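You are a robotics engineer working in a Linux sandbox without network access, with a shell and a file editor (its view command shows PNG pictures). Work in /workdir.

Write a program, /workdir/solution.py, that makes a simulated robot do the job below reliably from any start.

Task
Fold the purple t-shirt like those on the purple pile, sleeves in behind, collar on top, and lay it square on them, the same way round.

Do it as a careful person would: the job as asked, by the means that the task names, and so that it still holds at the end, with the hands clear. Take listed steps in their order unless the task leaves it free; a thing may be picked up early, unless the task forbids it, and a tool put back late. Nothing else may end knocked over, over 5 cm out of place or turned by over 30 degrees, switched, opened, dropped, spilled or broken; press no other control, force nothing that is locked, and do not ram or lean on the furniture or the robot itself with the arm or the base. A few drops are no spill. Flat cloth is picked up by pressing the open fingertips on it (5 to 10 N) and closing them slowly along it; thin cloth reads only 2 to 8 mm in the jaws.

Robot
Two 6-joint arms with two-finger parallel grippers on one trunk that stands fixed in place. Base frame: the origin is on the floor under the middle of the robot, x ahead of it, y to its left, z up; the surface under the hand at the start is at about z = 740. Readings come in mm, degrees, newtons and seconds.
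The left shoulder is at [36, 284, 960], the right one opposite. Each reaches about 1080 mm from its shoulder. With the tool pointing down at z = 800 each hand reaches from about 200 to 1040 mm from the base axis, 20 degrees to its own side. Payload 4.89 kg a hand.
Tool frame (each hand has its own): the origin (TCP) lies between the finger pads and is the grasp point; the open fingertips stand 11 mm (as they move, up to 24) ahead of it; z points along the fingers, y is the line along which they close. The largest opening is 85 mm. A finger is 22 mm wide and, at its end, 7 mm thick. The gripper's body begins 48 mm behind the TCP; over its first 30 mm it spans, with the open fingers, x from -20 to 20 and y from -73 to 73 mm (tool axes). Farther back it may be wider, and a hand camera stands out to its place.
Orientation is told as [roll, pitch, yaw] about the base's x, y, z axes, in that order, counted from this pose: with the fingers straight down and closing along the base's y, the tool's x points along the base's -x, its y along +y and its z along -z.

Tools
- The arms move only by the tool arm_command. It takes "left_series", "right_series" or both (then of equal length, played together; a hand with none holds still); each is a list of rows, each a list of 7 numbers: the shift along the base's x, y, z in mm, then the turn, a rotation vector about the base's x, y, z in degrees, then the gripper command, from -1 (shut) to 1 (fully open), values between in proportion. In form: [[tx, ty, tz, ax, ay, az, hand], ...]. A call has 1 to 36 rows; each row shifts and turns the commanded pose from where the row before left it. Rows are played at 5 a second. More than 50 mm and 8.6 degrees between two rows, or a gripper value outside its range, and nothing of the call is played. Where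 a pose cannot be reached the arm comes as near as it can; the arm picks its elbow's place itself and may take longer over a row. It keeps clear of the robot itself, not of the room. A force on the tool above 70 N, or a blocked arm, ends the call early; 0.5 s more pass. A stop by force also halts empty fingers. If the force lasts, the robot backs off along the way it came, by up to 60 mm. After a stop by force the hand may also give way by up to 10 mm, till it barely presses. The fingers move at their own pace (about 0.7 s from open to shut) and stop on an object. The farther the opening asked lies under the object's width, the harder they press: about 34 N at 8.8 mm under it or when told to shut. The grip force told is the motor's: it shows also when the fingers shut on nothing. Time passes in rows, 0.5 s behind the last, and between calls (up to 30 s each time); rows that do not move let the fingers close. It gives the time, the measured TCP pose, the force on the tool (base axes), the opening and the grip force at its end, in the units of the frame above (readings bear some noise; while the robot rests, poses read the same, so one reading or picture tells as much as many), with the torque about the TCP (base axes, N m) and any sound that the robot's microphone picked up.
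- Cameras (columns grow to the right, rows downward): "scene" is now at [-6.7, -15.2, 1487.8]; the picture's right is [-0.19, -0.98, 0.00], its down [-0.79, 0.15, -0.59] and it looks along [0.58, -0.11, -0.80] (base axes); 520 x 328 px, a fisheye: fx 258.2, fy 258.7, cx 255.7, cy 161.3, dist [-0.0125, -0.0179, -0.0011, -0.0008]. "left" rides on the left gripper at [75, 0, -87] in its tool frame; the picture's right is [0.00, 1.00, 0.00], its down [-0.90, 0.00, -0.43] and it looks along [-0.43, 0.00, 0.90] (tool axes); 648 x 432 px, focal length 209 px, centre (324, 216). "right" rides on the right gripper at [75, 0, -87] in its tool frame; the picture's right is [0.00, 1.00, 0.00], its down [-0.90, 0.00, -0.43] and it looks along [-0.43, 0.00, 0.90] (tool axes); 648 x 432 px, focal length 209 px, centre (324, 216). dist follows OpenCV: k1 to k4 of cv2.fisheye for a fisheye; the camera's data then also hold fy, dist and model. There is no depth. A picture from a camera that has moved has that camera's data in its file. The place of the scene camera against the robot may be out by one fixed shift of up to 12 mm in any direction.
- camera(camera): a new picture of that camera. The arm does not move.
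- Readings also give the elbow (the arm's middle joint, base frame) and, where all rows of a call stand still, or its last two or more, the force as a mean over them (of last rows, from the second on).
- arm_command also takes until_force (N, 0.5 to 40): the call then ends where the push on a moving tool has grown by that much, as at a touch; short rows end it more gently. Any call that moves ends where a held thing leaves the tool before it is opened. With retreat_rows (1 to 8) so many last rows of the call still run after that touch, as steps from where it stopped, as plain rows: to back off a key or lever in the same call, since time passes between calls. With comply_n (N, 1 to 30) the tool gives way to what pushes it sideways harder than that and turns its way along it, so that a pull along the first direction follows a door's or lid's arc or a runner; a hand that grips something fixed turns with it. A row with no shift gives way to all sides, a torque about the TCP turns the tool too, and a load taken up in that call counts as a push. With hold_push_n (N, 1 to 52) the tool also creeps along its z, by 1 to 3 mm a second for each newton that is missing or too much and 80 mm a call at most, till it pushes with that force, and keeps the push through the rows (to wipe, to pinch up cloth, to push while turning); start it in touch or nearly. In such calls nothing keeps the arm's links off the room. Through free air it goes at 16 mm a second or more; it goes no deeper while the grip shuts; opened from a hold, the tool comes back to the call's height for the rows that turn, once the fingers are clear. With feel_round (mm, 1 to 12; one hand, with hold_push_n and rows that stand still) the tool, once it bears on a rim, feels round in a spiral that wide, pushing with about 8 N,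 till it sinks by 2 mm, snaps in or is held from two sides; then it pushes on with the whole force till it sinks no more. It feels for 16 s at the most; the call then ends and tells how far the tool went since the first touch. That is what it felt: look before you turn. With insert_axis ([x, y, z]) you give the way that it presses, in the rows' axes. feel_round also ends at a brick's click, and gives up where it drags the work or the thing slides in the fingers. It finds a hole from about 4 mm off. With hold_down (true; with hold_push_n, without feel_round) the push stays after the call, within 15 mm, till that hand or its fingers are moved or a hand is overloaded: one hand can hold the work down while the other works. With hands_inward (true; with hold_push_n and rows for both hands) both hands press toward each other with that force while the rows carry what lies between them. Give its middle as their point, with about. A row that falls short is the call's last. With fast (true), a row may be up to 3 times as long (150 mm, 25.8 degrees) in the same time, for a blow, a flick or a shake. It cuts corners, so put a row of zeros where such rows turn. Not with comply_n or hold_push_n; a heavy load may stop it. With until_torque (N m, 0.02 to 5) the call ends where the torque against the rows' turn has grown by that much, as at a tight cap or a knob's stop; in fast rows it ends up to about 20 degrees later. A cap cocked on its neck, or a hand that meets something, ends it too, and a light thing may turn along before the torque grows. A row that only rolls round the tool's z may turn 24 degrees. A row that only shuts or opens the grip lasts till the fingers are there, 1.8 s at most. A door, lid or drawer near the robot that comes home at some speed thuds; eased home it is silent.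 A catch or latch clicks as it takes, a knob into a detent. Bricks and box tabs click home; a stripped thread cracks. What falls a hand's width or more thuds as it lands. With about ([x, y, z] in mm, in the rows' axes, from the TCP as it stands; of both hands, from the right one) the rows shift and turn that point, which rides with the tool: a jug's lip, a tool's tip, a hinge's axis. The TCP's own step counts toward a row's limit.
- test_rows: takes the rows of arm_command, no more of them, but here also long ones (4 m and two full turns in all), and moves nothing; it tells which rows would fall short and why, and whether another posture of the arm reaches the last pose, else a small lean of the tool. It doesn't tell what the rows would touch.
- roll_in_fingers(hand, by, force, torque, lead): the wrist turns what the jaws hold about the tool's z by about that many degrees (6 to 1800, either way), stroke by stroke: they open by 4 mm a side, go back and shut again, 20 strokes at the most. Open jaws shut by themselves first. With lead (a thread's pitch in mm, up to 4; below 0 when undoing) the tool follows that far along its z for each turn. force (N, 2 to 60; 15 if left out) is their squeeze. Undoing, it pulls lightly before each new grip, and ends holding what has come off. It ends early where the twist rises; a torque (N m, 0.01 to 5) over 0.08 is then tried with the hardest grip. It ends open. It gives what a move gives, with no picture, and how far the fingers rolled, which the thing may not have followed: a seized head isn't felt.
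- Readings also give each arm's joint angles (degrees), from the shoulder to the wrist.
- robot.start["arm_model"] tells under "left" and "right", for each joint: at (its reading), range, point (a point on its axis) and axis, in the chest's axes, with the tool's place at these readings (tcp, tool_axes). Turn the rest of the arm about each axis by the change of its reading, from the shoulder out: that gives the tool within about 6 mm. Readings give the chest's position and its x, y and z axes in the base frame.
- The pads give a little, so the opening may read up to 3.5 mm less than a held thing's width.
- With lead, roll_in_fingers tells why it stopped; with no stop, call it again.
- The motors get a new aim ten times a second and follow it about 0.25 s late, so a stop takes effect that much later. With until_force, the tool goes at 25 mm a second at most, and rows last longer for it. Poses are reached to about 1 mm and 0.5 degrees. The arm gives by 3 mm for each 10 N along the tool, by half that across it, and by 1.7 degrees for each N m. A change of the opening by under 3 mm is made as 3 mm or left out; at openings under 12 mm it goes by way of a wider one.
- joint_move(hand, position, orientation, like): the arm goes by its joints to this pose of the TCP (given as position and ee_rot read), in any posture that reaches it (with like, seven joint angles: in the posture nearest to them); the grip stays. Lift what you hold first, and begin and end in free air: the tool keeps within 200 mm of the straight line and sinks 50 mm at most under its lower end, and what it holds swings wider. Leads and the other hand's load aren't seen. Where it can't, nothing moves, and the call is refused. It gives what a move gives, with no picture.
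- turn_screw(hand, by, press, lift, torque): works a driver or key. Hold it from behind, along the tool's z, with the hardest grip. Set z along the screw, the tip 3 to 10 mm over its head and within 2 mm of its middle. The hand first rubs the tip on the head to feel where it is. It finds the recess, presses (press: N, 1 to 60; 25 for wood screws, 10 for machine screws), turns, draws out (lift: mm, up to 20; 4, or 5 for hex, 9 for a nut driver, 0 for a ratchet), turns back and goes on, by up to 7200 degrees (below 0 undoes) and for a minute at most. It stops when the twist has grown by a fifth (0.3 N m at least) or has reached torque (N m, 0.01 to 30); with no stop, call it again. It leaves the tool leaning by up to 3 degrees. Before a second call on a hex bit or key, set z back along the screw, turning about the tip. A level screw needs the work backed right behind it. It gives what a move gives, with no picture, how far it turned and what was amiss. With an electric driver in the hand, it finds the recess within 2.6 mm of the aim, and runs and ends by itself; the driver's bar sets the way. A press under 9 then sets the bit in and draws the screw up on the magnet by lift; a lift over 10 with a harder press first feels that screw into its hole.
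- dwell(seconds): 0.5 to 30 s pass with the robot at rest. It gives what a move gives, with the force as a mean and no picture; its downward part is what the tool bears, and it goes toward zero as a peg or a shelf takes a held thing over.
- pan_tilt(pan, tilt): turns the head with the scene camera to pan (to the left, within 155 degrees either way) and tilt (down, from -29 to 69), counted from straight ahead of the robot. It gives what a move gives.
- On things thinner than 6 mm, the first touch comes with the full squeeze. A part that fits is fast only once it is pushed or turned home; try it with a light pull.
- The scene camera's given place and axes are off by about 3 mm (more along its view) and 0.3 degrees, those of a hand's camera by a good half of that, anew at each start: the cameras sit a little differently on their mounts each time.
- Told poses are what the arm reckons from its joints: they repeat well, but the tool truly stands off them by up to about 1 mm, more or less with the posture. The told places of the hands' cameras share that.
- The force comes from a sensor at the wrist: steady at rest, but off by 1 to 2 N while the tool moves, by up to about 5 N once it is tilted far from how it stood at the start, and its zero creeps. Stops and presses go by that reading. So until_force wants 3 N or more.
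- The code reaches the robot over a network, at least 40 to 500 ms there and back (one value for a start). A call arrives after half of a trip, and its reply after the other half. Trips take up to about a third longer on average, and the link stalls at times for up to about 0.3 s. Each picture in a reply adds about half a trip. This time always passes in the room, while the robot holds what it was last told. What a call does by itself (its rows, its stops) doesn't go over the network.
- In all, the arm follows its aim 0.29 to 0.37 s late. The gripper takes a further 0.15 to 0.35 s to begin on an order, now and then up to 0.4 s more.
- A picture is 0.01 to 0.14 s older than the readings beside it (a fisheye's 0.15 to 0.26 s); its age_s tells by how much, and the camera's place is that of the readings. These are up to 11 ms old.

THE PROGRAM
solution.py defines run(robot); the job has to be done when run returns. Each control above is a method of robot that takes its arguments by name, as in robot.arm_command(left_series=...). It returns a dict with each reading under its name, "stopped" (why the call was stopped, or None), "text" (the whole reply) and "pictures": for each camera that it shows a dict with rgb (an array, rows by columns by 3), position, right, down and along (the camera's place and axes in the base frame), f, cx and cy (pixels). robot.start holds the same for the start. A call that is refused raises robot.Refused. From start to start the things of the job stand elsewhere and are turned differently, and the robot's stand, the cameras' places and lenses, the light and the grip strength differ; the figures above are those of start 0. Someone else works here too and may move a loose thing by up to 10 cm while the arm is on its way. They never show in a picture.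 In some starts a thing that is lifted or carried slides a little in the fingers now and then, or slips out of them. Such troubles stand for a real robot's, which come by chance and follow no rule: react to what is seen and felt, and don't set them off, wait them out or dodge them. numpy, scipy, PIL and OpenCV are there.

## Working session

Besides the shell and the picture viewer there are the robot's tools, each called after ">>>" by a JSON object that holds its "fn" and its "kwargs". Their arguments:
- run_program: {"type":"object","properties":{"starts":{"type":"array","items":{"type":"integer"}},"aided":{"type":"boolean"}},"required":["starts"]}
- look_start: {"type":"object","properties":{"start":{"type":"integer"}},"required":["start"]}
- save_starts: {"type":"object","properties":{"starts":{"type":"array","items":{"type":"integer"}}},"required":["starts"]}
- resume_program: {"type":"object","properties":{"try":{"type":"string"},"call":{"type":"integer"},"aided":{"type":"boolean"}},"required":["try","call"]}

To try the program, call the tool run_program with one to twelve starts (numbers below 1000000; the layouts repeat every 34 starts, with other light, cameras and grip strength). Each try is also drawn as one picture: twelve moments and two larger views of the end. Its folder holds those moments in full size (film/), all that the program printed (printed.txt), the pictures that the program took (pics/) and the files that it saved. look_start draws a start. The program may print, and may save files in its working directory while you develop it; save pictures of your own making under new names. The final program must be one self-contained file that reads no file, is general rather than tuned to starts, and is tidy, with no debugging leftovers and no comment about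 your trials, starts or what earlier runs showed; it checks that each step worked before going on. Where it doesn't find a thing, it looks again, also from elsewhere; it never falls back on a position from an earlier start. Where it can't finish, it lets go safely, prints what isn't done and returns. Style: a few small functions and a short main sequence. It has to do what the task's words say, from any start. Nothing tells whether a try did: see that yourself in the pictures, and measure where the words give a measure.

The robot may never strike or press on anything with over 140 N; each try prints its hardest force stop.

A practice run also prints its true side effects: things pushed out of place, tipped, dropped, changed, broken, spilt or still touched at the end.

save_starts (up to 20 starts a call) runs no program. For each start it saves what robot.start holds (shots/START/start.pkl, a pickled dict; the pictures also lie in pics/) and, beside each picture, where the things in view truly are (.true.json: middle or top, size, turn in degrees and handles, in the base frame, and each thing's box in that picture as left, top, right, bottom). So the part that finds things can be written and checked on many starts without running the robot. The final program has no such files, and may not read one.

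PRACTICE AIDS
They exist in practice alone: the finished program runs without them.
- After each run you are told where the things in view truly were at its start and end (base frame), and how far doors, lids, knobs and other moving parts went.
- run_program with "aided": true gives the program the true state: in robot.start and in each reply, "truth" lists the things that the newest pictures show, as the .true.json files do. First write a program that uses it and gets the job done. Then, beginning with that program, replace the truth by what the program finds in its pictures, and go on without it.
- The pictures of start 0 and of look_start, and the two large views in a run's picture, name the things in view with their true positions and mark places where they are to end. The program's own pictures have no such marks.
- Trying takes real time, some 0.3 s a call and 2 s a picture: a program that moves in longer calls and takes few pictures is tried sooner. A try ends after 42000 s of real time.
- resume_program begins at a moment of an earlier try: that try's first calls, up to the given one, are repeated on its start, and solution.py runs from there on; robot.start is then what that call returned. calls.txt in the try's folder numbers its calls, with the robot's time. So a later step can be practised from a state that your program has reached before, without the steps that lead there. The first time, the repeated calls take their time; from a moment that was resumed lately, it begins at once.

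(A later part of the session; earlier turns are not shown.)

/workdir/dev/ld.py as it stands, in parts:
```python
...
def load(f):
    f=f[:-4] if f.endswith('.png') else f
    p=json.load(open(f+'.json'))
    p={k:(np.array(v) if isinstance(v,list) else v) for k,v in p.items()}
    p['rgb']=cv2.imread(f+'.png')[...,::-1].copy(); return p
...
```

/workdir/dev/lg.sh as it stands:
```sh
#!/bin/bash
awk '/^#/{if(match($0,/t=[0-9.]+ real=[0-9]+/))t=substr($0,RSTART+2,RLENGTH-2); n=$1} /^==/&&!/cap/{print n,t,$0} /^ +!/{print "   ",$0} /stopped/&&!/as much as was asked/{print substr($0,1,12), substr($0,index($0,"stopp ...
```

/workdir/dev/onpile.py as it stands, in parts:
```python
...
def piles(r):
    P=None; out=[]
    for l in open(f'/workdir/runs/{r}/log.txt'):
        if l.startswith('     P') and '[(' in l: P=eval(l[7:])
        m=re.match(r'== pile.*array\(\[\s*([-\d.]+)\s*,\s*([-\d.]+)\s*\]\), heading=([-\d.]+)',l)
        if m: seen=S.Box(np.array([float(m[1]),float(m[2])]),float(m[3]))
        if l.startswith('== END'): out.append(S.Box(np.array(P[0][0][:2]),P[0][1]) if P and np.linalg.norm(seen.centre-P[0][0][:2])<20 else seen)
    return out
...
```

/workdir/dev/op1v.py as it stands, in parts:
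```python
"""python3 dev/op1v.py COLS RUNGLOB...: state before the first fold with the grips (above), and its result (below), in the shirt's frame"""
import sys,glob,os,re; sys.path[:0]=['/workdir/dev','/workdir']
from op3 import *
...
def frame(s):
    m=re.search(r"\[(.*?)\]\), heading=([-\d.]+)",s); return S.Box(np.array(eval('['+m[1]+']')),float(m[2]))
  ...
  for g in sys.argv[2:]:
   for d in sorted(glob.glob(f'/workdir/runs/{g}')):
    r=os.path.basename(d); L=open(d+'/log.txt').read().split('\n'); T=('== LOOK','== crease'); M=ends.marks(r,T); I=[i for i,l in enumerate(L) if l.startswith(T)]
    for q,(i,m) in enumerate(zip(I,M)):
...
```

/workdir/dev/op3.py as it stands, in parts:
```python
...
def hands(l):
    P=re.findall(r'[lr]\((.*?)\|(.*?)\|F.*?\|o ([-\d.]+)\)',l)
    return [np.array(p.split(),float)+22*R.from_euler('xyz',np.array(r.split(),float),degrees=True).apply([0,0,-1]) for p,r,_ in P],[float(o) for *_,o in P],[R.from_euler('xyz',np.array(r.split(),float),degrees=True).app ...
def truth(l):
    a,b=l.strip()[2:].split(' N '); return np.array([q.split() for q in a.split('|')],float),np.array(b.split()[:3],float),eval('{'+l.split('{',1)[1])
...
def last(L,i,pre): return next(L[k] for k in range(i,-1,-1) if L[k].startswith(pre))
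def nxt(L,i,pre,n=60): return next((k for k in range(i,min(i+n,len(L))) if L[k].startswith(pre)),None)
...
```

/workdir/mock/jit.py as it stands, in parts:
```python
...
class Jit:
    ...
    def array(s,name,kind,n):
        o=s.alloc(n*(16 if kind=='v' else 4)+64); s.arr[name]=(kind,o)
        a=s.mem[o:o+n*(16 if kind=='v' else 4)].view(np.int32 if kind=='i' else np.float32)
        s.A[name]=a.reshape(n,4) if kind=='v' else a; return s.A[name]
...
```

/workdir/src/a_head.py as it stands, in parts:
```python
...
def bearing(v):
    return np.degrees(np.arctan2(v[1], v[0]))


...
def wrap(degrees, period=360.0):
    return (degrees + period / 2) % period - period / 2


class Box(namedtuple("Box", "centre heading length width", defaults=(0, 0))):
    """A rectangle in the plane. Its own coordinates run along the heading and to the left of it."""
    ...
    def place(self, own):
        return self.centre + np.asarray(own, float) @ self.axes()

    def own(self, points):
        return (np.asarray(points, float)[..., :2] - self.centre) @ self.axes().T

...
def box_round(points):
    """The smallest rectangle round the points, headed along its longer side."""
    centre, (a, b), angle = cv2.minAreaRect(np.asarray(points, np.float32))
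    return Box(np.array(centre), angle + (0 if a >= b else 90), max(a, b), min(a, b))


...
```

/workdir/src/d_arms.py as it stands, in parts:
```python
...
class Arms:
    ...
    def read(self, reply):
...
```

View /tmp/m.png

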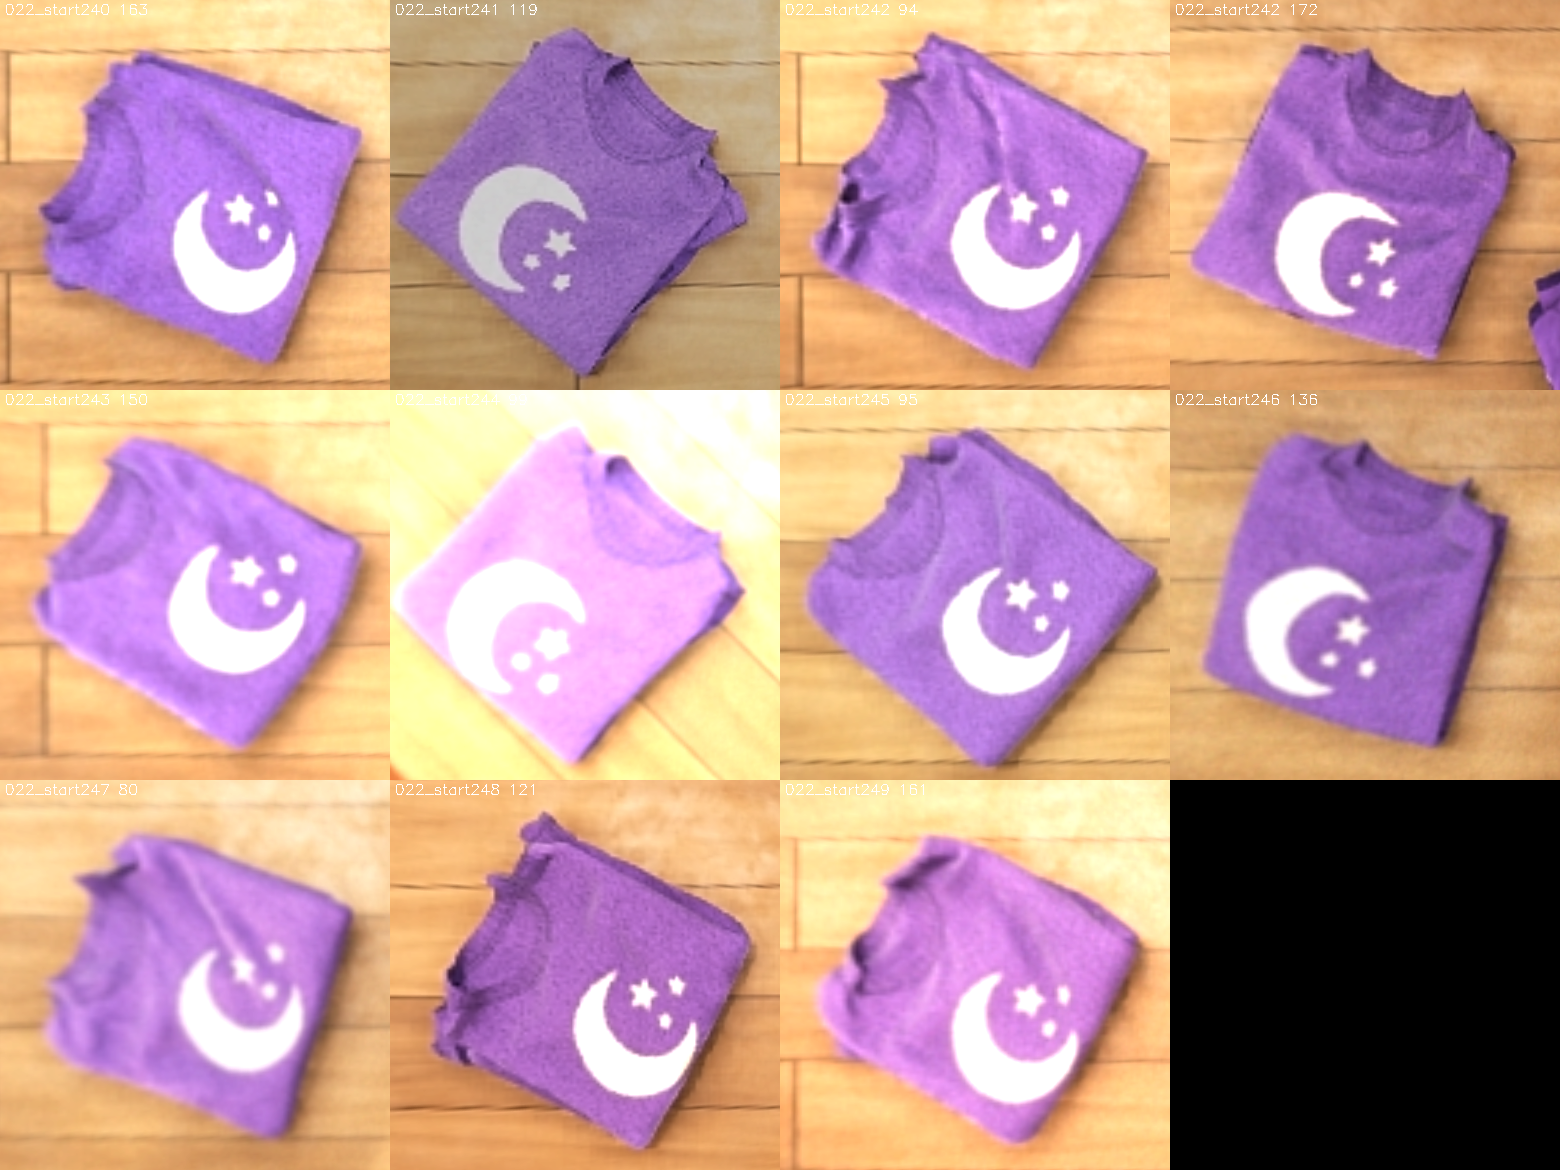

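```bash
cd /workdir && cat > dev/fin.py <<'E'
"""python3 dev/fin.py RUNGLOB...: true box of the shirt at each END in the true pile frame"""
import sys,glob,os,re; sys.path[:0]=['/workdir/dev','/workdir']
import numpy as np,solution as S,onpile
np.set_printoptions(suppress=True,precision=0,linewidth=200)
for g in sys.argv[1:]:
  for d in sorted(glob.glob('/workdir/runs/'+g)):
    r=os.path.basename(d); B=iter(onpile.piles(r)); T=None
    for l in open(d+'/log.txt'):
        if l.startswith('     T'): T=l
        if l.startswith('== END') and T:
            b=next(B); t=eval(T[T.index('{'):]); c=b.own(np.array(t['corners'])); pts=[list(map(float,p.split())) for p in T[7:T.index('{')].replace('N','|').split('|')]
            box=S.box_round(np.array(t['corners'])[:,:2])
            print(r[4:],'a',np.array([c[:,0].min(),c[:,0].max()]),'b',np.array([c[:,1].min(),c[:,1].max()]),'size %.0f x %.0f'%(box.length,box.width),'turn %.0f'%S.wrap(box.heading-b.heading,90),'top',t.get('top_z',0)-781,'hem/tips/neck',' '.join(str(np.append(b.own(np.array(p)),p[2]-781)) for p in pts))
E
python3 dev/fin.py '022_*'; grep -m1 "     T" runs/022_start241/log.txt; python3 -c "
import json;T=json.load(open('/workdir/shots/0/pics/000_scene.true.json'));print(T)" | cut -c1-2000
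```

```text
start241 a [-112.  108.] b [-109.  108.] size 221 x 215 turn -1 top 32.0 hem/tips/neck [91. 46.  3.] [  79. -111.   -9.] [ 4. 24.  7.] [ 34. -41.  10.] [109.   6.   6.]
start242 a [-115.  110.] b [-111.  115.] size 217 x 216 turn -4 top 37.0 hem/tips/neck [105.  32.   5.] [  81. -103.   15.] [11.  9.  6.] [ 30. -43.  10.] [110. -17.   2.]
start242 a [-117.  108.] b [-111.  112.] size 224 x 208 turn -5 top 37.0 hem/tips/neck [86. 71.  4.] [ 91. -61.   5.] [16. 27. 13.] [  9. -36.   6.] [101.  -5.   2.]
start243 a [-113.   91.] b [-102.  100.] size 204 x 202 turn 1 top 43.0 hem/tips/neck [76. 34. 13.] [ 79. -87.   2.] [ 3. 26. 10.] [ 22. -46.  18.] [ 62. -19.   2.]
start244 a [-110.  100.] b [-103.  118.] size 218 x 207 turn -1 top 37.0 hem/tips/neck [84. 40.  5.] [ 84. -90.  -5.] [-5. 35.  6.] [ 33. -44.  13.] [101.  -2.   2.]
start245 a [-100.  112.] b [-112.  114.] size 226 x 212 turn 0 top 47.0 hem/tips/neck [102.  41.  13.] [  82. -100.    2.] [24. 20.  5.] [ 32. -32.  32.] [76. -6.  2.]
start246 a [-115.  109.] b [-100.  117.] size 223 x 214 turn -1 top 36.0 hem/tips/neck [86. 34.  6.] [ 94. -95.  10.] [27. 12.  6.] [ 30. -32.  10.] [122. -20.   0.]
start247 a [-120.   93.] b [-101.  112.] size 213 x 212 turn -0 top 43.0 hem/tips/neck [63. 18.  5.] [ 62. -82.   2.] [15. 21.  5.] [ 11. -51.  22.] [ 58. -15.   2.]
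start248 a [-112.   99.] b [-116.  117.] size 223 x 212 turn -3 top 39.0 hem/tips/neck [104.  48.   2.] [  93. -107.    5.] [ 9. 23.  5.] [ 11. -63.  15.] [105.  -8.   2.]
start249 a [-113.  101.] b [-100.  111.] size 203 x 198 turn -4 top 46.0 hem/tips/neck [54. 61.  2.] [ 79. -95.   2.] [-11.  -4.  12.] [ 20. -47.  11.] [108. -16.   7.]
     T 628 -319 742 | 751 -431 742 | 768 -410 756 | 694 -289 741 N 829 -423 748 {'centre': [719.0, -363.0, 766.0], 'corners': [[626.0, -317.0, 750.0], [698.0, -479.0, 760.0], [860.0, -371.0, 746.0], [667.0, -255.0, 747.0]], 'top_z': 822.0, 'lies_open': 0.2}
{'time_s': 0.0, 'things': [{'name': 'purple t-shirt', 'centre': [530.0, -15.0, 766.0], 'corners': [[432.0, 22.0, 750.0], [520.0, -133.0, 760.0], [671.0, -9.0, 746.0], [468.0, 87.0, 747.0]], 'top_z': 822.0, 'own_corners': [[435.0, 20.0, 742.0], [568.0, -80.0, 742.0], [583.0, -57.0, 756.0], [497.0, 57.0, 741.0]], 'lies_open': 0.2, 'neck': [645.0, -64.0, 748.0], 'box': [199, 138, 261, 195]}, {'name': 'folded purple t-shirt', 'centre': [500.0, -315.0, 771.0], 'size': [215.0, 244.0, 21.0], 'yaw': -76.0, 'tilt': 0, 'foot_top_z': [761.0, 781.0], 'box': [275, 130, 349, 191]}, {'name': 'folded purple t-shirt', 'centre': [511.0, -302.0, 750.0], 'size': [215.0, 244.0, 21.0], 'yaw': -78.0, 'tilt': 0, 'foot_top_z': [738.0, 762.0], 'box': [272, 145, 344, 192]}]}
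```

```bash
cd /workdir && for r in runs/02[12]_*; do r=${r#runs/}; dev/lg.sh $r 130 | grep -A4 "apart" | grep "apart\|LOOK\|TROUBLE" | sed "s/^/$r /" | cut -c1-110; done; grep -A14 "op4 reads" runs/022_start247/log.txt | cut -c1-200 | grep -v "^==" | head -14;  grep -A14 "op4 reads" runs/022_start246/log.txt | cut -c1-200 | head -14
```

```text
021_start208 #97 255.7/3452 apart reads [4.0, 5.5]
021_start208 #107 276.6/3974 LOOK area 116862.5 print 4768.75 support 388 Box(([420.9, 78.5]), 31.44)
021_start218 #150 343.5/4847 apart reads [3.3, 3.3]
021_start218 #160 363.9/5345 LOOK area 75581.25 print 4425.0 support 183 Box(([793.4, 256.4]), 278.37)
021_start232 #115 295.0/4134 apart reads [4.5, 5.1]
021_start232 #117 300.3/4263 TROUBLE the cloth slipped
021_start232 #128 320.5/4568 LOOK area 44268.75 print 1625.0 support 249 Box(([1014.8, -1.2]), 207.46)
021_start236 #85 241.6/3115 apart reads [6.3, 4.8]
021_start236 #87 247.6/3273 TROUBLE the cloth slipped
021_start236 #98 269.0/3603 LOOK area 61093.75 print 3218.75 support 178 Box(([ 446.9, -528.3]), 366.17)
022_start240 #147 335.2/4932 apart reads [5.2, 6.5]
022_start240 #157 355.6/5099 LOOK area 124562.5 print 4181.25 support 548 Box(([426.6, 277. ]), -13.18)
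022_start242 #104 246.6/3700 apart reads [4.4, 4.4]
022_start242 #115 269.9/4139 LOOK area 118400.0 print 4962.5 support 417 Box(([401.3, 143.1]), 31.53)
022_start245 #110 256.3/3894 apart reads [9.6, 10.4]
022_start245 #125 281.8/4545 LOOK area 51581.25 print 5018.75 support 163 Box(([665.9, 378.2]), -59.62)
022_start245 #127 288.9/4618 apart reads [6.7, 10.7]
022_start245 #141 312.5/5036 LOOK area 48206.25 print 4618.75 support 100 Box(([686.3, 394.5]), 298.38)
022_start247 #92 208.8/3533 apart reads [8.4, 7.5]
022_start247 #103 231.6/4053 LOOK area 46818.75 print 4112.5 support 177 Box(([428.7, 394.1]), -31.19)
022_start247 #105 240.7/4162 apart reads [7.2, 9.6]
022_start247 #115 263.8/4724 LOOK area 45925.0 print 5056.25 support 144 Box(([431.9, 381.4]), 331.42)
022_start247 #117 271.2/4828 apart reads [8.1, 9.9]
022_start247 #127 292.4/5164 LOOK area 45350.0 print 4925.0 support 138 Box(([434.4, 391. ]), 331.38)
#69 arm_co  t=161.5 real=3067 l(382 248 1006|-0 0 -18|F 1 -0 -0|o 9.9) r(539 195 1004|-1 0 -3|F -1 1 -0|o 9.6) 
     T 440 245 987 | 544 206 969 | 439 223 945 | 497 183 968 N 475 238 971 {'centre': [458.0, 203.0, 926.0], 'corners': [[344.0, 193.0, 848.0], [524.0, 118.0, 856.0], [567.0, 207.0, 969.0], [365.0, 25
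#70 arm_co  t=165.1 real=3155 l(414 -100 1025|0 0 -77|F 0 -0 0|o 9.6) r(451 -260 1025|0 0 -61|F 1 1 -1|o 9.3) 
     T 442 -153 1006 | 463 -258 989 | 426 -160 963 | 421 -231 986 N 452 -183 989 {'centre': [420.0, -187.0, 945.0], 'corners': [[359.0, -95.0, 862.0], [385.0, -287.0, 873.0], [470.0, -283.0, 981.0], [
#71 camera scene
#72 arm_co  t=169.2 real=3255 l(584 -61 819|-20 -0 -77|F -0 -1 2|o 9.6) r(620 -221 819|-19 6 -62|F -0 1 5|o 9.3) 
     T 601 -117 795 | 618 -216 783 | 557 -129 786 | 572 -197 801 N 601 -151 785 {'centre': [534.0, -160.0, 797.0], 'corners': [[412.0, -72.0, 804.0], [464.0, -278.0, 816.0], [634.0, -238.0, 810.0], [5
#73 arm_co  t=171.2 real=3298 l(583 -61 818|-20 0 -77|F -0 0 0|o 40.5) r(621 -220 819|-19 6 -62|F 0 -0 -1|o 39.9) 
     T 601 -119 791 | 621 -214 783 | 557 -129 786 | 570 -199 805 N 603 -153 783 {'centre': [533.0, -160.0, 797.0], 'corners': [[409.0, -74.0, 802.0], [459.0, -280.0, 812.0], [639.0, -236.0, 809.0], [5
#74 arm_co  t=173.7 real=3317 l(586 -60 933|-0 -0 -77|F 0 -0 0|o 40.5) r(625 -220 931|0 -0 -61|F 0 -0 -0|o 39.9) 
     T 604 -120 786 | 628 -215 783 | 557 -129 786 | 572 -199 804 N 608 -152 783 {'centre': [534.0, -160.0, 797.0], 'corners': [[409.0, -74.0, 803.0], [458.0, -280.0, 811.0], [643.0, -238.0, 812.0], [5
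#75 arm_co  t=178.7 real=3334 l(606 -60 848|0 0 38|F 0 0 0|o 30.3) r(641 -212 848|-0 -0 -12|F 0 1 0|o 30.0) 
     T 604 -120 786 | 628 -215 783 | 557 -129 786 | 572 -199 804 N 608 -152 783 {'centre': [534.0, -160.0, 797.0], 'corners': [[409.0, -74.0, 803.0], [458.0, -280.0, 811.0], [643.0, -238.0, 811.0], [5
#76 arm_co  t=180.9 real=3369 l(605 -59 820|0 0 38|F 0 0 2|o 30.3) r(641 -212 820|0 0 -12|F -0 0 1|o 30.0) 
== op4 reads [10.8, 8.5]
#121 arm_co  t=280.3 real=4104 l(673 263 1025|0 -0 -107|F 0 0 -1|o 9.5) r(624 105 1024|0 0 73|F 0 0 -1|o 7.9) 
     T 665 218 1013 | 626 103 1006 | 654 199 959 | 633 156 976 N 665 160 1004 {'centre': [642.0, 186.0, 939.0], 'corners': [[572.0, 109.0, 847.0], [631.0, 83.0, 1007.0], [682.0, 289.0, 1017.0], [632.0
#122 arm_co  t=284.1 real=4249 l(361 -152 1043|0 0 -82|F -0 0 -0|o 9.5) r(382 -314 1043|0 0 98|F -0 -0 -1|o 7.6) 
     T 372 -196 1030 | 386 -315 1025 | 371 -218 975 | 370 -264 992 N 395 -248 1022 {'centre': [367.0, -233.0, 956.0], 'corners': [[313.0, -130.0, 883.0], [340.0, -332.0, 864.0], [398.0, -331.0, 1027.0
#123 camera scene
#124 arm_co  t=288.2 real=4417 l(547 -126 819|-20 -0 -82|F 0 -0 4|o 9.5) r(568 -289 819|20 -0 98|F -1 -0 1|o 7.6) 
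     T 554 -170 806 | 565 -290 800 | 515 -199 787 | 524 -242 790 N 577 -222 793 {'centre': [489.0, -217.0, 797.0], 'corners': [[377.0, -115.0, 801.0], [393.0, -328.0, 794.0], [577.0, -308.0, 798.0], [
#125 arm_co  t=289.6 real=4460 l(546 -126 818|-20 -0 -82|F 0 0 1|o 40.3) r(568 -289 819|20 -0 98|F -0 -0 -1|o 39.6) 
     T 560 -169 802 | 579 -289 797 | 515 -199 787 | 524 -242 791 N 586 -220 786 {'centre': [488.0, -217.0, 797.0], 'corners': [[375.0, -115.0, 797.0], [392.0, -329.0, 791.0], [594.0, -301.0, 796.0], [
#126 arm_co  t=291.2 real=4492 l(551 -126 932|0 0 -82|F 0 -0 0|o 40.3) r(571 -288 932|0 0 98|F 0 -0 -1|o 39.6) 
     T 570 -168 789 | 597 -290 788 | 515 -199 788 | 525 -242 791 N 611 -217 782 {'centre': [491.0, -216.0, 796.0], 'corners': [[375.0, -115.0, 797.0], [392.0, -329.0, 791.0], [611.0, -295.0, 814.0], [
#127 arm_co  t=295.4 real=4498 l(557 -128 848|0 0 33|F -0 0 0|o 30.4) r(578 -284 848|-0 0 -17|F -0 0 0|o 29.5) 
#128 arm_co  t=296.8 real=4523 l(556 -129 820|-0 -0 33|F -0 0 2|o 30.4) r(578 -284 820|-0 0 -17|F -0 -0 1|o 29.5) 
```

```bash
cd /workdir && ls runs/022_start247/ runs/022_start247/film; ls runs/022_start247/pics | grep png | sed -n 20,70p | tr '\n' ' '; cat dev/zoom.py
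```

```text
runs/022_start247/:
calls.txt
film
film.png
log.txt
pics
printed.txt
solution.py

runs/022_start247/film:
00_0s.png
01_19s.png
02_40s.png
03_68s.png
04_83s.png
05_109s.png
06_135s.png
07_165s.png
08_197s.png
09_232s.png
10_264s.png
11_298s.png
056_scene.png 065_left.png 066_right.png 067_scene.png 072_left.png 073_right.png 079_left.png 080_right.png 081_scene.png 083_right.png 089_scene.png 098_left.png 099_right.png 102_left.png 104_scene.png 107_scene.png 110_scene.png 117_scene.png 123_left.png 124_right.png 125_scene.png 131_scene.png 137_left.png 138_right.png 139_scene.png 144_scene.png 150_left.png 151_right.png 152_scene.png """python3 dev/zoom.py RUN:n[l|r][@z] ... : single-camera rectified zooms"""
import sys,re,glob; sys.path[:0]=['/workdir/dev','/workdir']; import top,numpy as np,cv2,solution as S
def zoom(run,n,z=None,half=170,size=470):
    f=glob.glob(f'/workdir/runs/{run}/pics/%03d_*.png'%n)[0]; p=top.pic(f); z=z or 760
    c=np.array(p['position'][:2])+np.array(p['along'][:2])*250
    grid=S.Grid(c,500,5.); m=S.morph(S.is_purple(grid.view(p,z)),cv2.MORPH_OPEN,2)
    c=grid.points[min(S.blobs(m,300),key=lambda k:np.linalg.norm(grid.points[k].mean(0)-c))].mean(0)
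    grid=S.Grid(c,half,2*half/size); v=np.ascontiguousarray(grid.view(p,z)[:size,:size].transpose(1,0,2)[::-1,::-1])
    v=np.uint8(np.clip((v/255.)**1.3*1.15,0,1)*255); cv2.putText(v,f'{run} {n}',(4,14),0,0.5,(255,255,255),1); return v
if __name__=='__main__':
    ts=[]; cols=int(sys.argv[1])
    for a in sys.argv[2:]:
        run,ns=a.split(':')
        for q in ns.split(','):
            m=re.match(r'(\d+)(?:@(\d+))?(?:/(\d+))?',q); ts.append(zoom(run,int(m[1]),m[2] and int(m[2]),int(m[3] or 170),1900//cols))
    top.sheet(ts,cols)
```

```bash
cd /workdir && cat dev/op2.py | head -40; cat dev/op1v.py | head -30
```

```text
import sys; sys.path[:0]=['/workdir/dev','/workdir']
from op3 import *
for g in sys.argv[1:]:
  for f in sorted(glob.glob(f'/workdir/runs/{g}/log.txt')):
    L=open(f).read().split('\n')
    for i,l in enumerate(L):
        if not l.startswith('== grips'): continue
        k=nxt(L,i,'== strip',40)
        if k is None: continue
        pl=last(L,i,'== plan'); side=int(re.search(r"\) (-?1) \[",pl)[1]); B=box(L[k]); C,N,_=truth(last(L,i,'     T')); C2,N2,_=truth(last(L,k,'     T'))
        F=S.Box(B.place((B.own(N2)[0]-460,0)),B.heading); own=lambda p:F.own(p)*(1,side); t=2+int(own(C[3])[1]>own(C[2])[1]); h=int(own(C[1])[1]>own(C[0])[1])
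        I=[m for m in range(i,k) if L[m].startswith('#') and len(hands(L[m])[1])==2]; m=next(m for m in I if max(hands(L[m])[1])<15); H,o,_=hands(L[m]); u=int(own(H[1])[0]>own(H[0])[0])
        m2=next(q for q in I if q>m and min(hands(L[q])[1])>15); H2,_,Z=hands(L[m2]); f2=lambda p:'%3.0f,%4.0f'%tuple(own(p))
        print(f[14:-8].replace('_start',' '),'%2d'%side,'N',f2(N),'>',f2(N2),'tip',f2(C[t]),'grip',f2(H[u]),'%.1f'%o[u],'> grip',f2(H2[u]),'tip',f2(C2[t]),'| tip1',f2(C2[5-t]),'hem',f2(C[h]),'>',f2(C2[h]),f2(C2[1-h]),'W%.0f'%B.width,L[k].split('widths')[-1].replace('.',''))
"""python3 dev/op1v.py COLS RUNGLOB...: state before the first fold with the grips (above), and its result (below), in the shirt's frame"""
import sys,glob,os,re; sys.path[:0]=['/workdir/dev','/workdir']
from op3 import *
import top,ends,cv2
def rect(d,n,F,side,a,b,z,k):
    A,B=np.mgrid[a[0]:a[1]:-k,b[0]:b[1]:-k]; xy=F.place(np.dstack([A,B*side])); pts=np.dstack([xy,np.full(A.shape,z)]).astype(np.float32)
    ps=[top.pic(glob.glob(f'{d}/pics/%03d_*.png'%m)[0]) for m in n]; vs=[cv2.remap(p['rgb'],S.project(p,pts),None,cv2.INTER_CUBIC) for p in ps]
    w=np.linalg.norm(xy-ps[0]['position'][:2],axis=-1)<np.linalg.norm(xy-ps[1]['position'][:2],axis=-1)
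    for i in (0,1):
        m=S.is_purple(vs[i]); mu=np.median(vs[i][m],0) if m.any() else 128; vs[i]=np.uint8(np.clip((vs[i]/mu*(130,90,190)-(130,90,190))*1.8+(130,90,190),0,255))
    return np.ascontiguousarray(np.where(w[...,None],vs[0],vs[1]))
def frame(s):
    m=re.search(r"\[(.*?)\]\), heading=([-\d.]+)",s); return S.Box(np.array(eval('['+m[1]+']')),float(m[2]))
if __name__=='__main__':
  ts=[]; cols=int(sys.argv[1]); k=560*cols/1800
  for g in sys.argv[2:]:
   for d in sorted(glob.glob(f'/workdir/runs/{g}')):
    r=os.path.basename(d); L=open(d+'/log.txt').read().split('\n'); T=('== LOOK','== crease'); M=ends.marks(r,T); I=[i for i,l in enumerate(L) if l.startswith(T)]
    for q,(i,m) in enumerate(zip(I,M)):
        if m[0]!='crease' or M[q-1][0]!='LOOK': continue
        pl=last(L,i,'== plan'); side=int(re.search(r"\) (-?1) \[",pl)[1]); F=frame(L[I[q-1]]); j=next(x for x in range(i,0,-1) if L[x].startswith('== op1 reads')); H,o,_=hands(last(L,j,'#'))
        v=rect(d,M[q-1][1:],F,-side,(510,-50),(280,-280),745,k)
        for h in F.own(H): cv2.circle(v,(int((280+h[1]*side)/k),int((510-h[0])/k)),4,(255,255,0),2)
        w=rect(d,m[1:],frame(pl),side,(510,-50),(330,-230),745,k); n=nxt(L,i+1,'== grips',4) or nxt(L,i+1,'== TROUBLE',4)
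        cv2.putText(v,f"{r[9:]} {pl.split('[')[-1][1]}{side} c{float(pl.split()[2]):.0f} {L[j][12:]}",(4,14),0,0.45,(0,0,0),2); cv2.putText(w,'ok' if n and 'grips' in L[n] else 'REJECTED',(4,14),0,0.5,(0,0,0),2); ts.append(np.vstack([v,w]))
  top.sheet(ts,cols)
```

```bash
cd /workdir && cat dev/op3.py | head -16; cat > /tmp/h1.py <<'E'
import sys; sys.path[:0]=['/workdir/dev','/workdir']
from op3 import *
from op1v import frame
for g in sys.argv[1:]:
  for f in sorted(glob.glob(f'/workdir/runs/{g}/log.txt')):
    L=open(f).read().split('\n')
    for i,l in enumerate(L):
        if not l.startswith('== crease'): continue
        pl=last(L,i,'== plan'); side=int(re.search(r"\) (-?1) \[",pl)[1]); P=frame(pl); w=l.split(); slope,off=float(w[2]),float(w[3])
        Cr=S.Box(P.place((0,off)),P.heading+np.degrees(np.arctan(slope))); C,N,_=truth(last(L,i,'     T')); own=lambda p:Cr.own(p)*(1,side)
        j=next(x for x in range(i,0,-1) if L[x].startswith('== op1 reads')); H,o,_=hands(last(L,j,'#')); C0,N0,_=truth(last(L,j-3,'     T'))
        h=int(own(C[1])[1]>own(C[0])[1]); u=int(np.linalg.norm(H[0]-C0[1-h])>np.linalg.norm(H[1]-C0[1-h]))
        ax=S.Box(C0[1-h],S.bearing(C0[h]-C0[1-h])); 
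        sec=nxt(L,i,'== second',2); sm=re.search(r'seam (\d+)',L[sec])[1] if sec else '-'
        print(f[14:-8].replace('_start',' '),'%2d'%side,'hem width before %.0f'%np.linalg.norm(C0[0]-C0[1]),'grip from corner %.0f'%ax.own(H[u])[0],'read %.1f'%o[u],'| flap corner %3.0f,%3.0f'%tuple(own(C[1-h])),'open corner %3.0f,%3.0f'%tuple(own(C[h])),'seam',sm,'nape %3.0f,%3.0f'%tuple(own(N)),'crease off %.0f slope %.3f'%(off*side,slope*side))
E
python3 /tmp/h1.py '021_*' '022_*'; python3 dev/op2.py '022_*'
```

```text
import glob,re,sys
sys.path[:0]=['/workdir']
import numpy as np,solution as S
from scipy.spatial.transform import Rotation as R
def hands(l):
    P=re.findall(r'[lr]\((.*?)\|(.*?)\|F.*?\|o ([-\d.]+)\)',l)
    return [np.array(p.split(),float)+22*R.from_euler('xyz',np.array(r.split(),float),degrees=True).apply([0,0,-1]) for p,r,_ in P],[float(o) for *_,o in P],[R.from_euler('xyz',np.array(r.split(),float),degrees=True).apply([0,0,-1]) for _,r,_ in P]
def truth(l):
    a,b=l.strip()[2:].split(' N '); return np.array([q.split() for q in a.split('|')],float),np.array(b.split()[:3],float),eval('{'+l.split('{',1)[1])
def box(s):
    m=re.search(r"\[(.*?)\]\), heading=([-\d.]+), length=([\d.]+), width=([\d.]+)",s); return S.Box(np.array(eval('['+m[1]+']')),float(m[2]),float(m[3]),float(m[4]))
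def last(L,i,pre): return next(L[k] for k in range(i,-1,-1) if L[k].startswith(pre))
def nxt(L,i,pre,n=60): return next((k for k in range(i,min(i+n,len(L))) if L[k].startswith(pre)),None)
if __name__=='__main__':
  for g in sys.argv[1:]:
   for f in sorted(glob.glob(f'/workdir/runs/{g}/log.txt')):
022 240  1 N 464,  -3 > 460,  -2 tip 361, 241 grip 350, 228 3.6 > grip 359,  -7 tip 363, -13 | tip1 354,  58 hem  -1, 119 >  -0,  79 -10, -48 W201  [215 207 200 201 204]
022 241 -1 N 461,  14 > 460,  15 tip 338, 265 grip 332, 255 4.1 > grip 345, -17 tip 341, -26 | tip1 391,  26 hem -10, 119 >  -8, 116  14, -62 W218  [246 222 216 220 218]
022 241  1 N 462,   8 > 460,   2 tip 356, 255 grip 344, 243 3.0 > grip 354, -19 tip 354, -25 | tip1 368,  54 hem  -0, 100 >   7, 121  -3, -36 W202  [226 201 204 203 206]
022 242  1 N 464,   2 > 460,   2 tip 349, 251 grip 339, 245 3.0 > grip 355, -12 tip 354, -27 | tip1 374,  45 hem -12, 127 > -10,  89  -4, -42 W209  [222 210 212 206 212]
022 242 -1 N 459,   4 > 460,   2 tip 373, 258 grip 361, 250 3.0 > grip 363,  -9 tip 356, -42 | tip1 375,  40 hem   1, 118 >   0,  81   7, -60 W212  [216 215 214 213 215]
022 243  1 N 461,  -5 > 460,   1 tip 358, 250 grip 351, 235 2.8 > grip 362,  -5 tip 362, -18 | tip1 361,  55 hem   6, 119 >  11,  95   9, -68 W212  [238 215 216 211 211]
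022 243  1 N 463,   9 > 460,   8 tip 335, 255 grip 331, 240 2.8 > grip 350, -18 tip 345, -27 | tip1 352,  42 hem -17, 108 > -15,  81   2, -49 W200  [215 204 202 200 200]
022 244  1 N 464,   7 > 460,   8 tip 332, 252 grip 325, 242 2.8 > grip 348, -17 tip 344, -20 | tip1 372,  57 hem  -8,  70 >  -8,  93   5, -31 W203  [219 201 203 205 208]
022 245  1 N 463,  -3 > 460,   1 tip 354, 255 grip 344, 243 3.3 > grip 354, -23 tip 355, -30 | tip1 367,  50 hem   2, 103 >   1,  97  -7, -39 W204  [208 207 207 204 205]
022 246  1 N 463,   4 > 460,   4 tip 357, 240 grip 350, 228 2.9 > grip 360, -11 tip 360,  -9 | tip1 373,  33 hem -10, 112 >   2,  97   4, -47 W201  [207 203 206 203 205]
022 247  1 N 459,   3 > 460,   6 tip 358, 258 grip 349, 244 3.3 > grip 355, -11 tip 353, -15 | tip1 361,  52 hem  -5, 133 >   0,  72   3, -28 W205  [210 207 209 207 206]
022 248  1 N 460,   7 > 460,   9 tip 343, 250 grip 337, 233 2.9 > grip 351,  -9 tip 350, -11 | tip1 352,  66 hem  -8, 112 >  -5,  96  -2, -55 W198  [222 200 198 202 201]
022 249  1 N 464,   6 > 460,   6 tip 331, 242 grip 327, 229 5.7 > grip 347,  -5 tip 345, -14 | tip1 361,  53 hem   1,  98 >   2,  90   4, -64 W197  [214 203 193 200 201]Traceback (most recent call last):
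  File "/tmp/h1.py", line 15, in <module>
    print(f[14:-8].replace('_start',' '),'%2d'%side,'hem width before %.0f'%np.linalg.norm(C0[0]-C0[1]),'grip from corner %.0f'%ax.own(H[u])[0],'read %.1f'%o[u],'| flap corner %3.0f,%3.0f'%tuple(own(C[1-h])),'open corner %3.0f,%3.0f'%tuple(own(C[h])),'seam',sm,'nape %3.0f,%3.0f'%tuple(own(N)),'crease off %.0f slope %.3f'%(off*side,slope*side))
                                                                                                                                ~~~~~~^^^^^^
  File "/workdir/solution.py", line 65, in own
    return (np.asarray(points, float)[..., :2] - self.centre) @ self.axes().T
            ~~~~~~~~~~~~~~~~~~~~~~~~~~~~~~~~~~~^~~~~~~~~~~~~
ValueError: operands could not be broadcast together with shapes (2,) (3,) 
```

```bash
cd /workdir && sed -i 's/ax=S.Box(C0\[1-h\],/ax=S.Box(C0[1-h][:2],/' /tmp/h1.py && python3 /tmp/h1.py '018_*' '021_*' '022_*'; rm -f /tmp/m.png; python3 dev/op1v.py 5 '022_start24[1-5]'
```

```text
018 173 -1 hem width before 227 grip from corner 33 read 3.2 | flap corner   2, 62 open corner -15,240 seam 250 nape 459, 93 crease off -124 slope 0.055
018 173  1 hem width before 331 grip from corner 62 read 3.6 | flap corner -12, 71 open corner -29,222 seam 229 nape 440,114 crease off -124 slope 0.022
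018 176 -1 hem width before 310 grip from corner 54 read 4.1 | flap corner  -4, 64 open corner -37,223 seam 238 nape 446,107 crease off -123 slope 0.047
018 181  1 hem width before 305 grip from corner 65 read 4.0 | flap corner -14, 56 open corner -30,212 seam 219 nape 448,101 crease off -111 slope 0.020
018 181  1 hem width before 285 grip from corner 56 read 3.6 | flap corner   3, 54 open corner -20,231 seam 248 nape 453,102 crease off -113 slope 0.007
018 187  1 hem width before 304 grip from corner 52 read 4.3 | flap corner   3, 61 open corner -33,202 seam 232 nape 432,119 crease off -112 slope -0.011
018 187 -1 hem width before 284 grip from corner 62 read 3.2 | flap corner   1, 46 open corner -26,237 seam 247 nape 448,113 crease off -114 slope 0.038
018 191 -1 hem width before 330 grip from corner 60 read 6.1 | flap corner   0, 55 open corner -57,226 seam 231 nape 434,117 crease off -118 slope 0.052
018 191  1 hem width before 251 grip from corner 59 read 3.2 | flap corner  -7, 59 open corner -10,225 seam 229 nape 453, 99 crease off -119 slope 0.013
018 202 -1 hem width before 220 grip from corner 60 read 3.5 | flap corner -24, 58 open corner -58,217 seam 224 nape 413, 88 crease off -120 slope 0.000
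021 205  1 hem width before 332 grip from corner 43 read 3.5 | flap corner -12, 54 open corner  -2,220 seam 242 nape 462, 92 crease off -125 slope 0.043
021 208 -1 hem width before 298 grip from corner 41 read 3.3 | flap corner  -2, 33 open corner -22,217 seam 249 nape 439,109 crease off -107 slope -0.001
021 208 -1 hem width before 279 grip from corner 43 read 3.3 | flap corner  -8, 21 open corner -18,204 seam - nape 429, 77 crease off -96 slope 0.043
021 211 -1 hem width before 302 grip from corner 41 read 3.9 | flap corner  -5, 53 open corner -37,227 seam 242 nape 446,106 crease off -117 slope 0.020
021 217  1 hem width before 262 grip from corner 38 read 3.6 | flap corner -18, 67 open corner -22,209 seam 214 nape 444, 97 crease off -119 slope 0.029
021 217  1 hem width before 314 grip from corner 55 read 3.6 | flap corner   1, 75 open corner  -1,221 seam 233 nape 440,124 crease off -125 slope 0.026
021 218 -1 hem width before 301 grip from corner 43 read 5.0 | flap corner  10, 46 open corner -36,195 seam 217 nape 432,119 crease off -111 slope 0.012
021 218  1 hem width before 314 grip from corner 47 read 3.6 | flap corner  -9, 56 open corner   7,214 seam 229 nape 445,110 crease off -128 slope 0.039
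021 223  1 hem width before 293 grip from corner 41 read 3.2 | flap corner   5, 65 open corner  48,255 seam 268 nape 483, 83 crease off -132 slope 0.069
021 232  1 hem width before 248 grip from corner 43 read 3.8 | flap corner  -8, 52 open corner  -9,223 seam 241 nape 457, 88 crease off -121 slope 0.039
021 236  1 hem width before 316 grip from corner 46 read 4.0 | flap corner -11, 71 open corner   8,226 seam 245 nape 465, 82 crease off -131 slope 0.063
021 236 -1 hem width before 310 grip from corner 40 read 3.6 | flap corner -13, 34 open corner -28,213 seam 240 nape 447,120 crease off -109 slope 0.007
022 240  1 hem width before 253 grip from corner 37 read 3.6 | flap corner -15, 32 open corner  -0,199 seam 208 nape 426,104 crease off -111 slope 0.004
022 240  1 hem width before 308 grip from corner 44 read 4.8 | flap corner -10, 49 open corner  -1,224 seam 247 nape 462, 96 crease off -119 slope 0.011
022 241 -1 hem width before 213 grip from corner 45 read 4.4 | flap corner -14, 41 open corner -39,230 seam 238 nape 431,122 crease off -113 slope 0.025
022 241  1 hem width before 327 grip from corner 50 read 3.7 | flap corner -12, 56 open corner  -9,204 seam 223 nape 452,105 crease off -119 slope 0.021
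022 242  1 hem width before 287 grip from corner 57 read 3.7 | flap corner -12, 53 open corner -21,236 seam 241 nape 453,105 crease off -121 slope 0.034
022 242 -1 hem width before 235 grip from corner 36 read 3.7 | flap corner  -3, 44 open corner  -9,226 seam 247 nape 448,106 crease off -118 slope 0.018
022 243  1 hem width before 289 grip from corner 35 read 3.6 | flap corner -13, 33 open corner -15,235 seam 238 nape 437,100 crease off -113 slope 0.001
022 243  1 hem width before 296 grip from corner 44 read 3.6 | flap corner  -9, 48 open corner -24,219 seam 228 nape 453,105 crease off -124 slope 0.036
022 244  1 hem width before 246 grip from corner 38 read 4.5 | flap corner -15, 51 open corner -29,185 seam 206 nape 441,103 crease off -114 slope 0.026
022 245  1 hem width before 304 grip from corner 49 read 4.1 | flap corner -10, 52 open corner  -5,208 seam 230 nape 456,100 crease off -119 slope 0.033
022 246  1 hem width before 326 grip from corner 48 read 3.6 | flap corner  -7, 54 open corner -19,241 seam 246 nape 417,108 crease off -118 slope -0.008
022 246  1 hem width before 283 grip from corner 35 read 3.6 | flap corner   3, 48 open corner -18,218 seam 246 nape 453,100 crease off -124 slope 0.044
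022 247  1 hem width before 294 grip from corner 50 read 3.6 | flap corner -12, 69 open corner -17,243 seam 247 nape 446,111 crease off -126 slope 0.018
022 248  1 hem width before 294 grip from corner 41 read 4.0 | flap corner -15, 42 open corner -22,217 seam 241 nape 444,104 crease off -117 slope 0.007
022 249  1 hem width before 278 grip from corner 34 read 4.0 | flap corner  -4, 31 open corner  -6,204 seam 242 nape 455,101 crease off -114 slope 0.001
```

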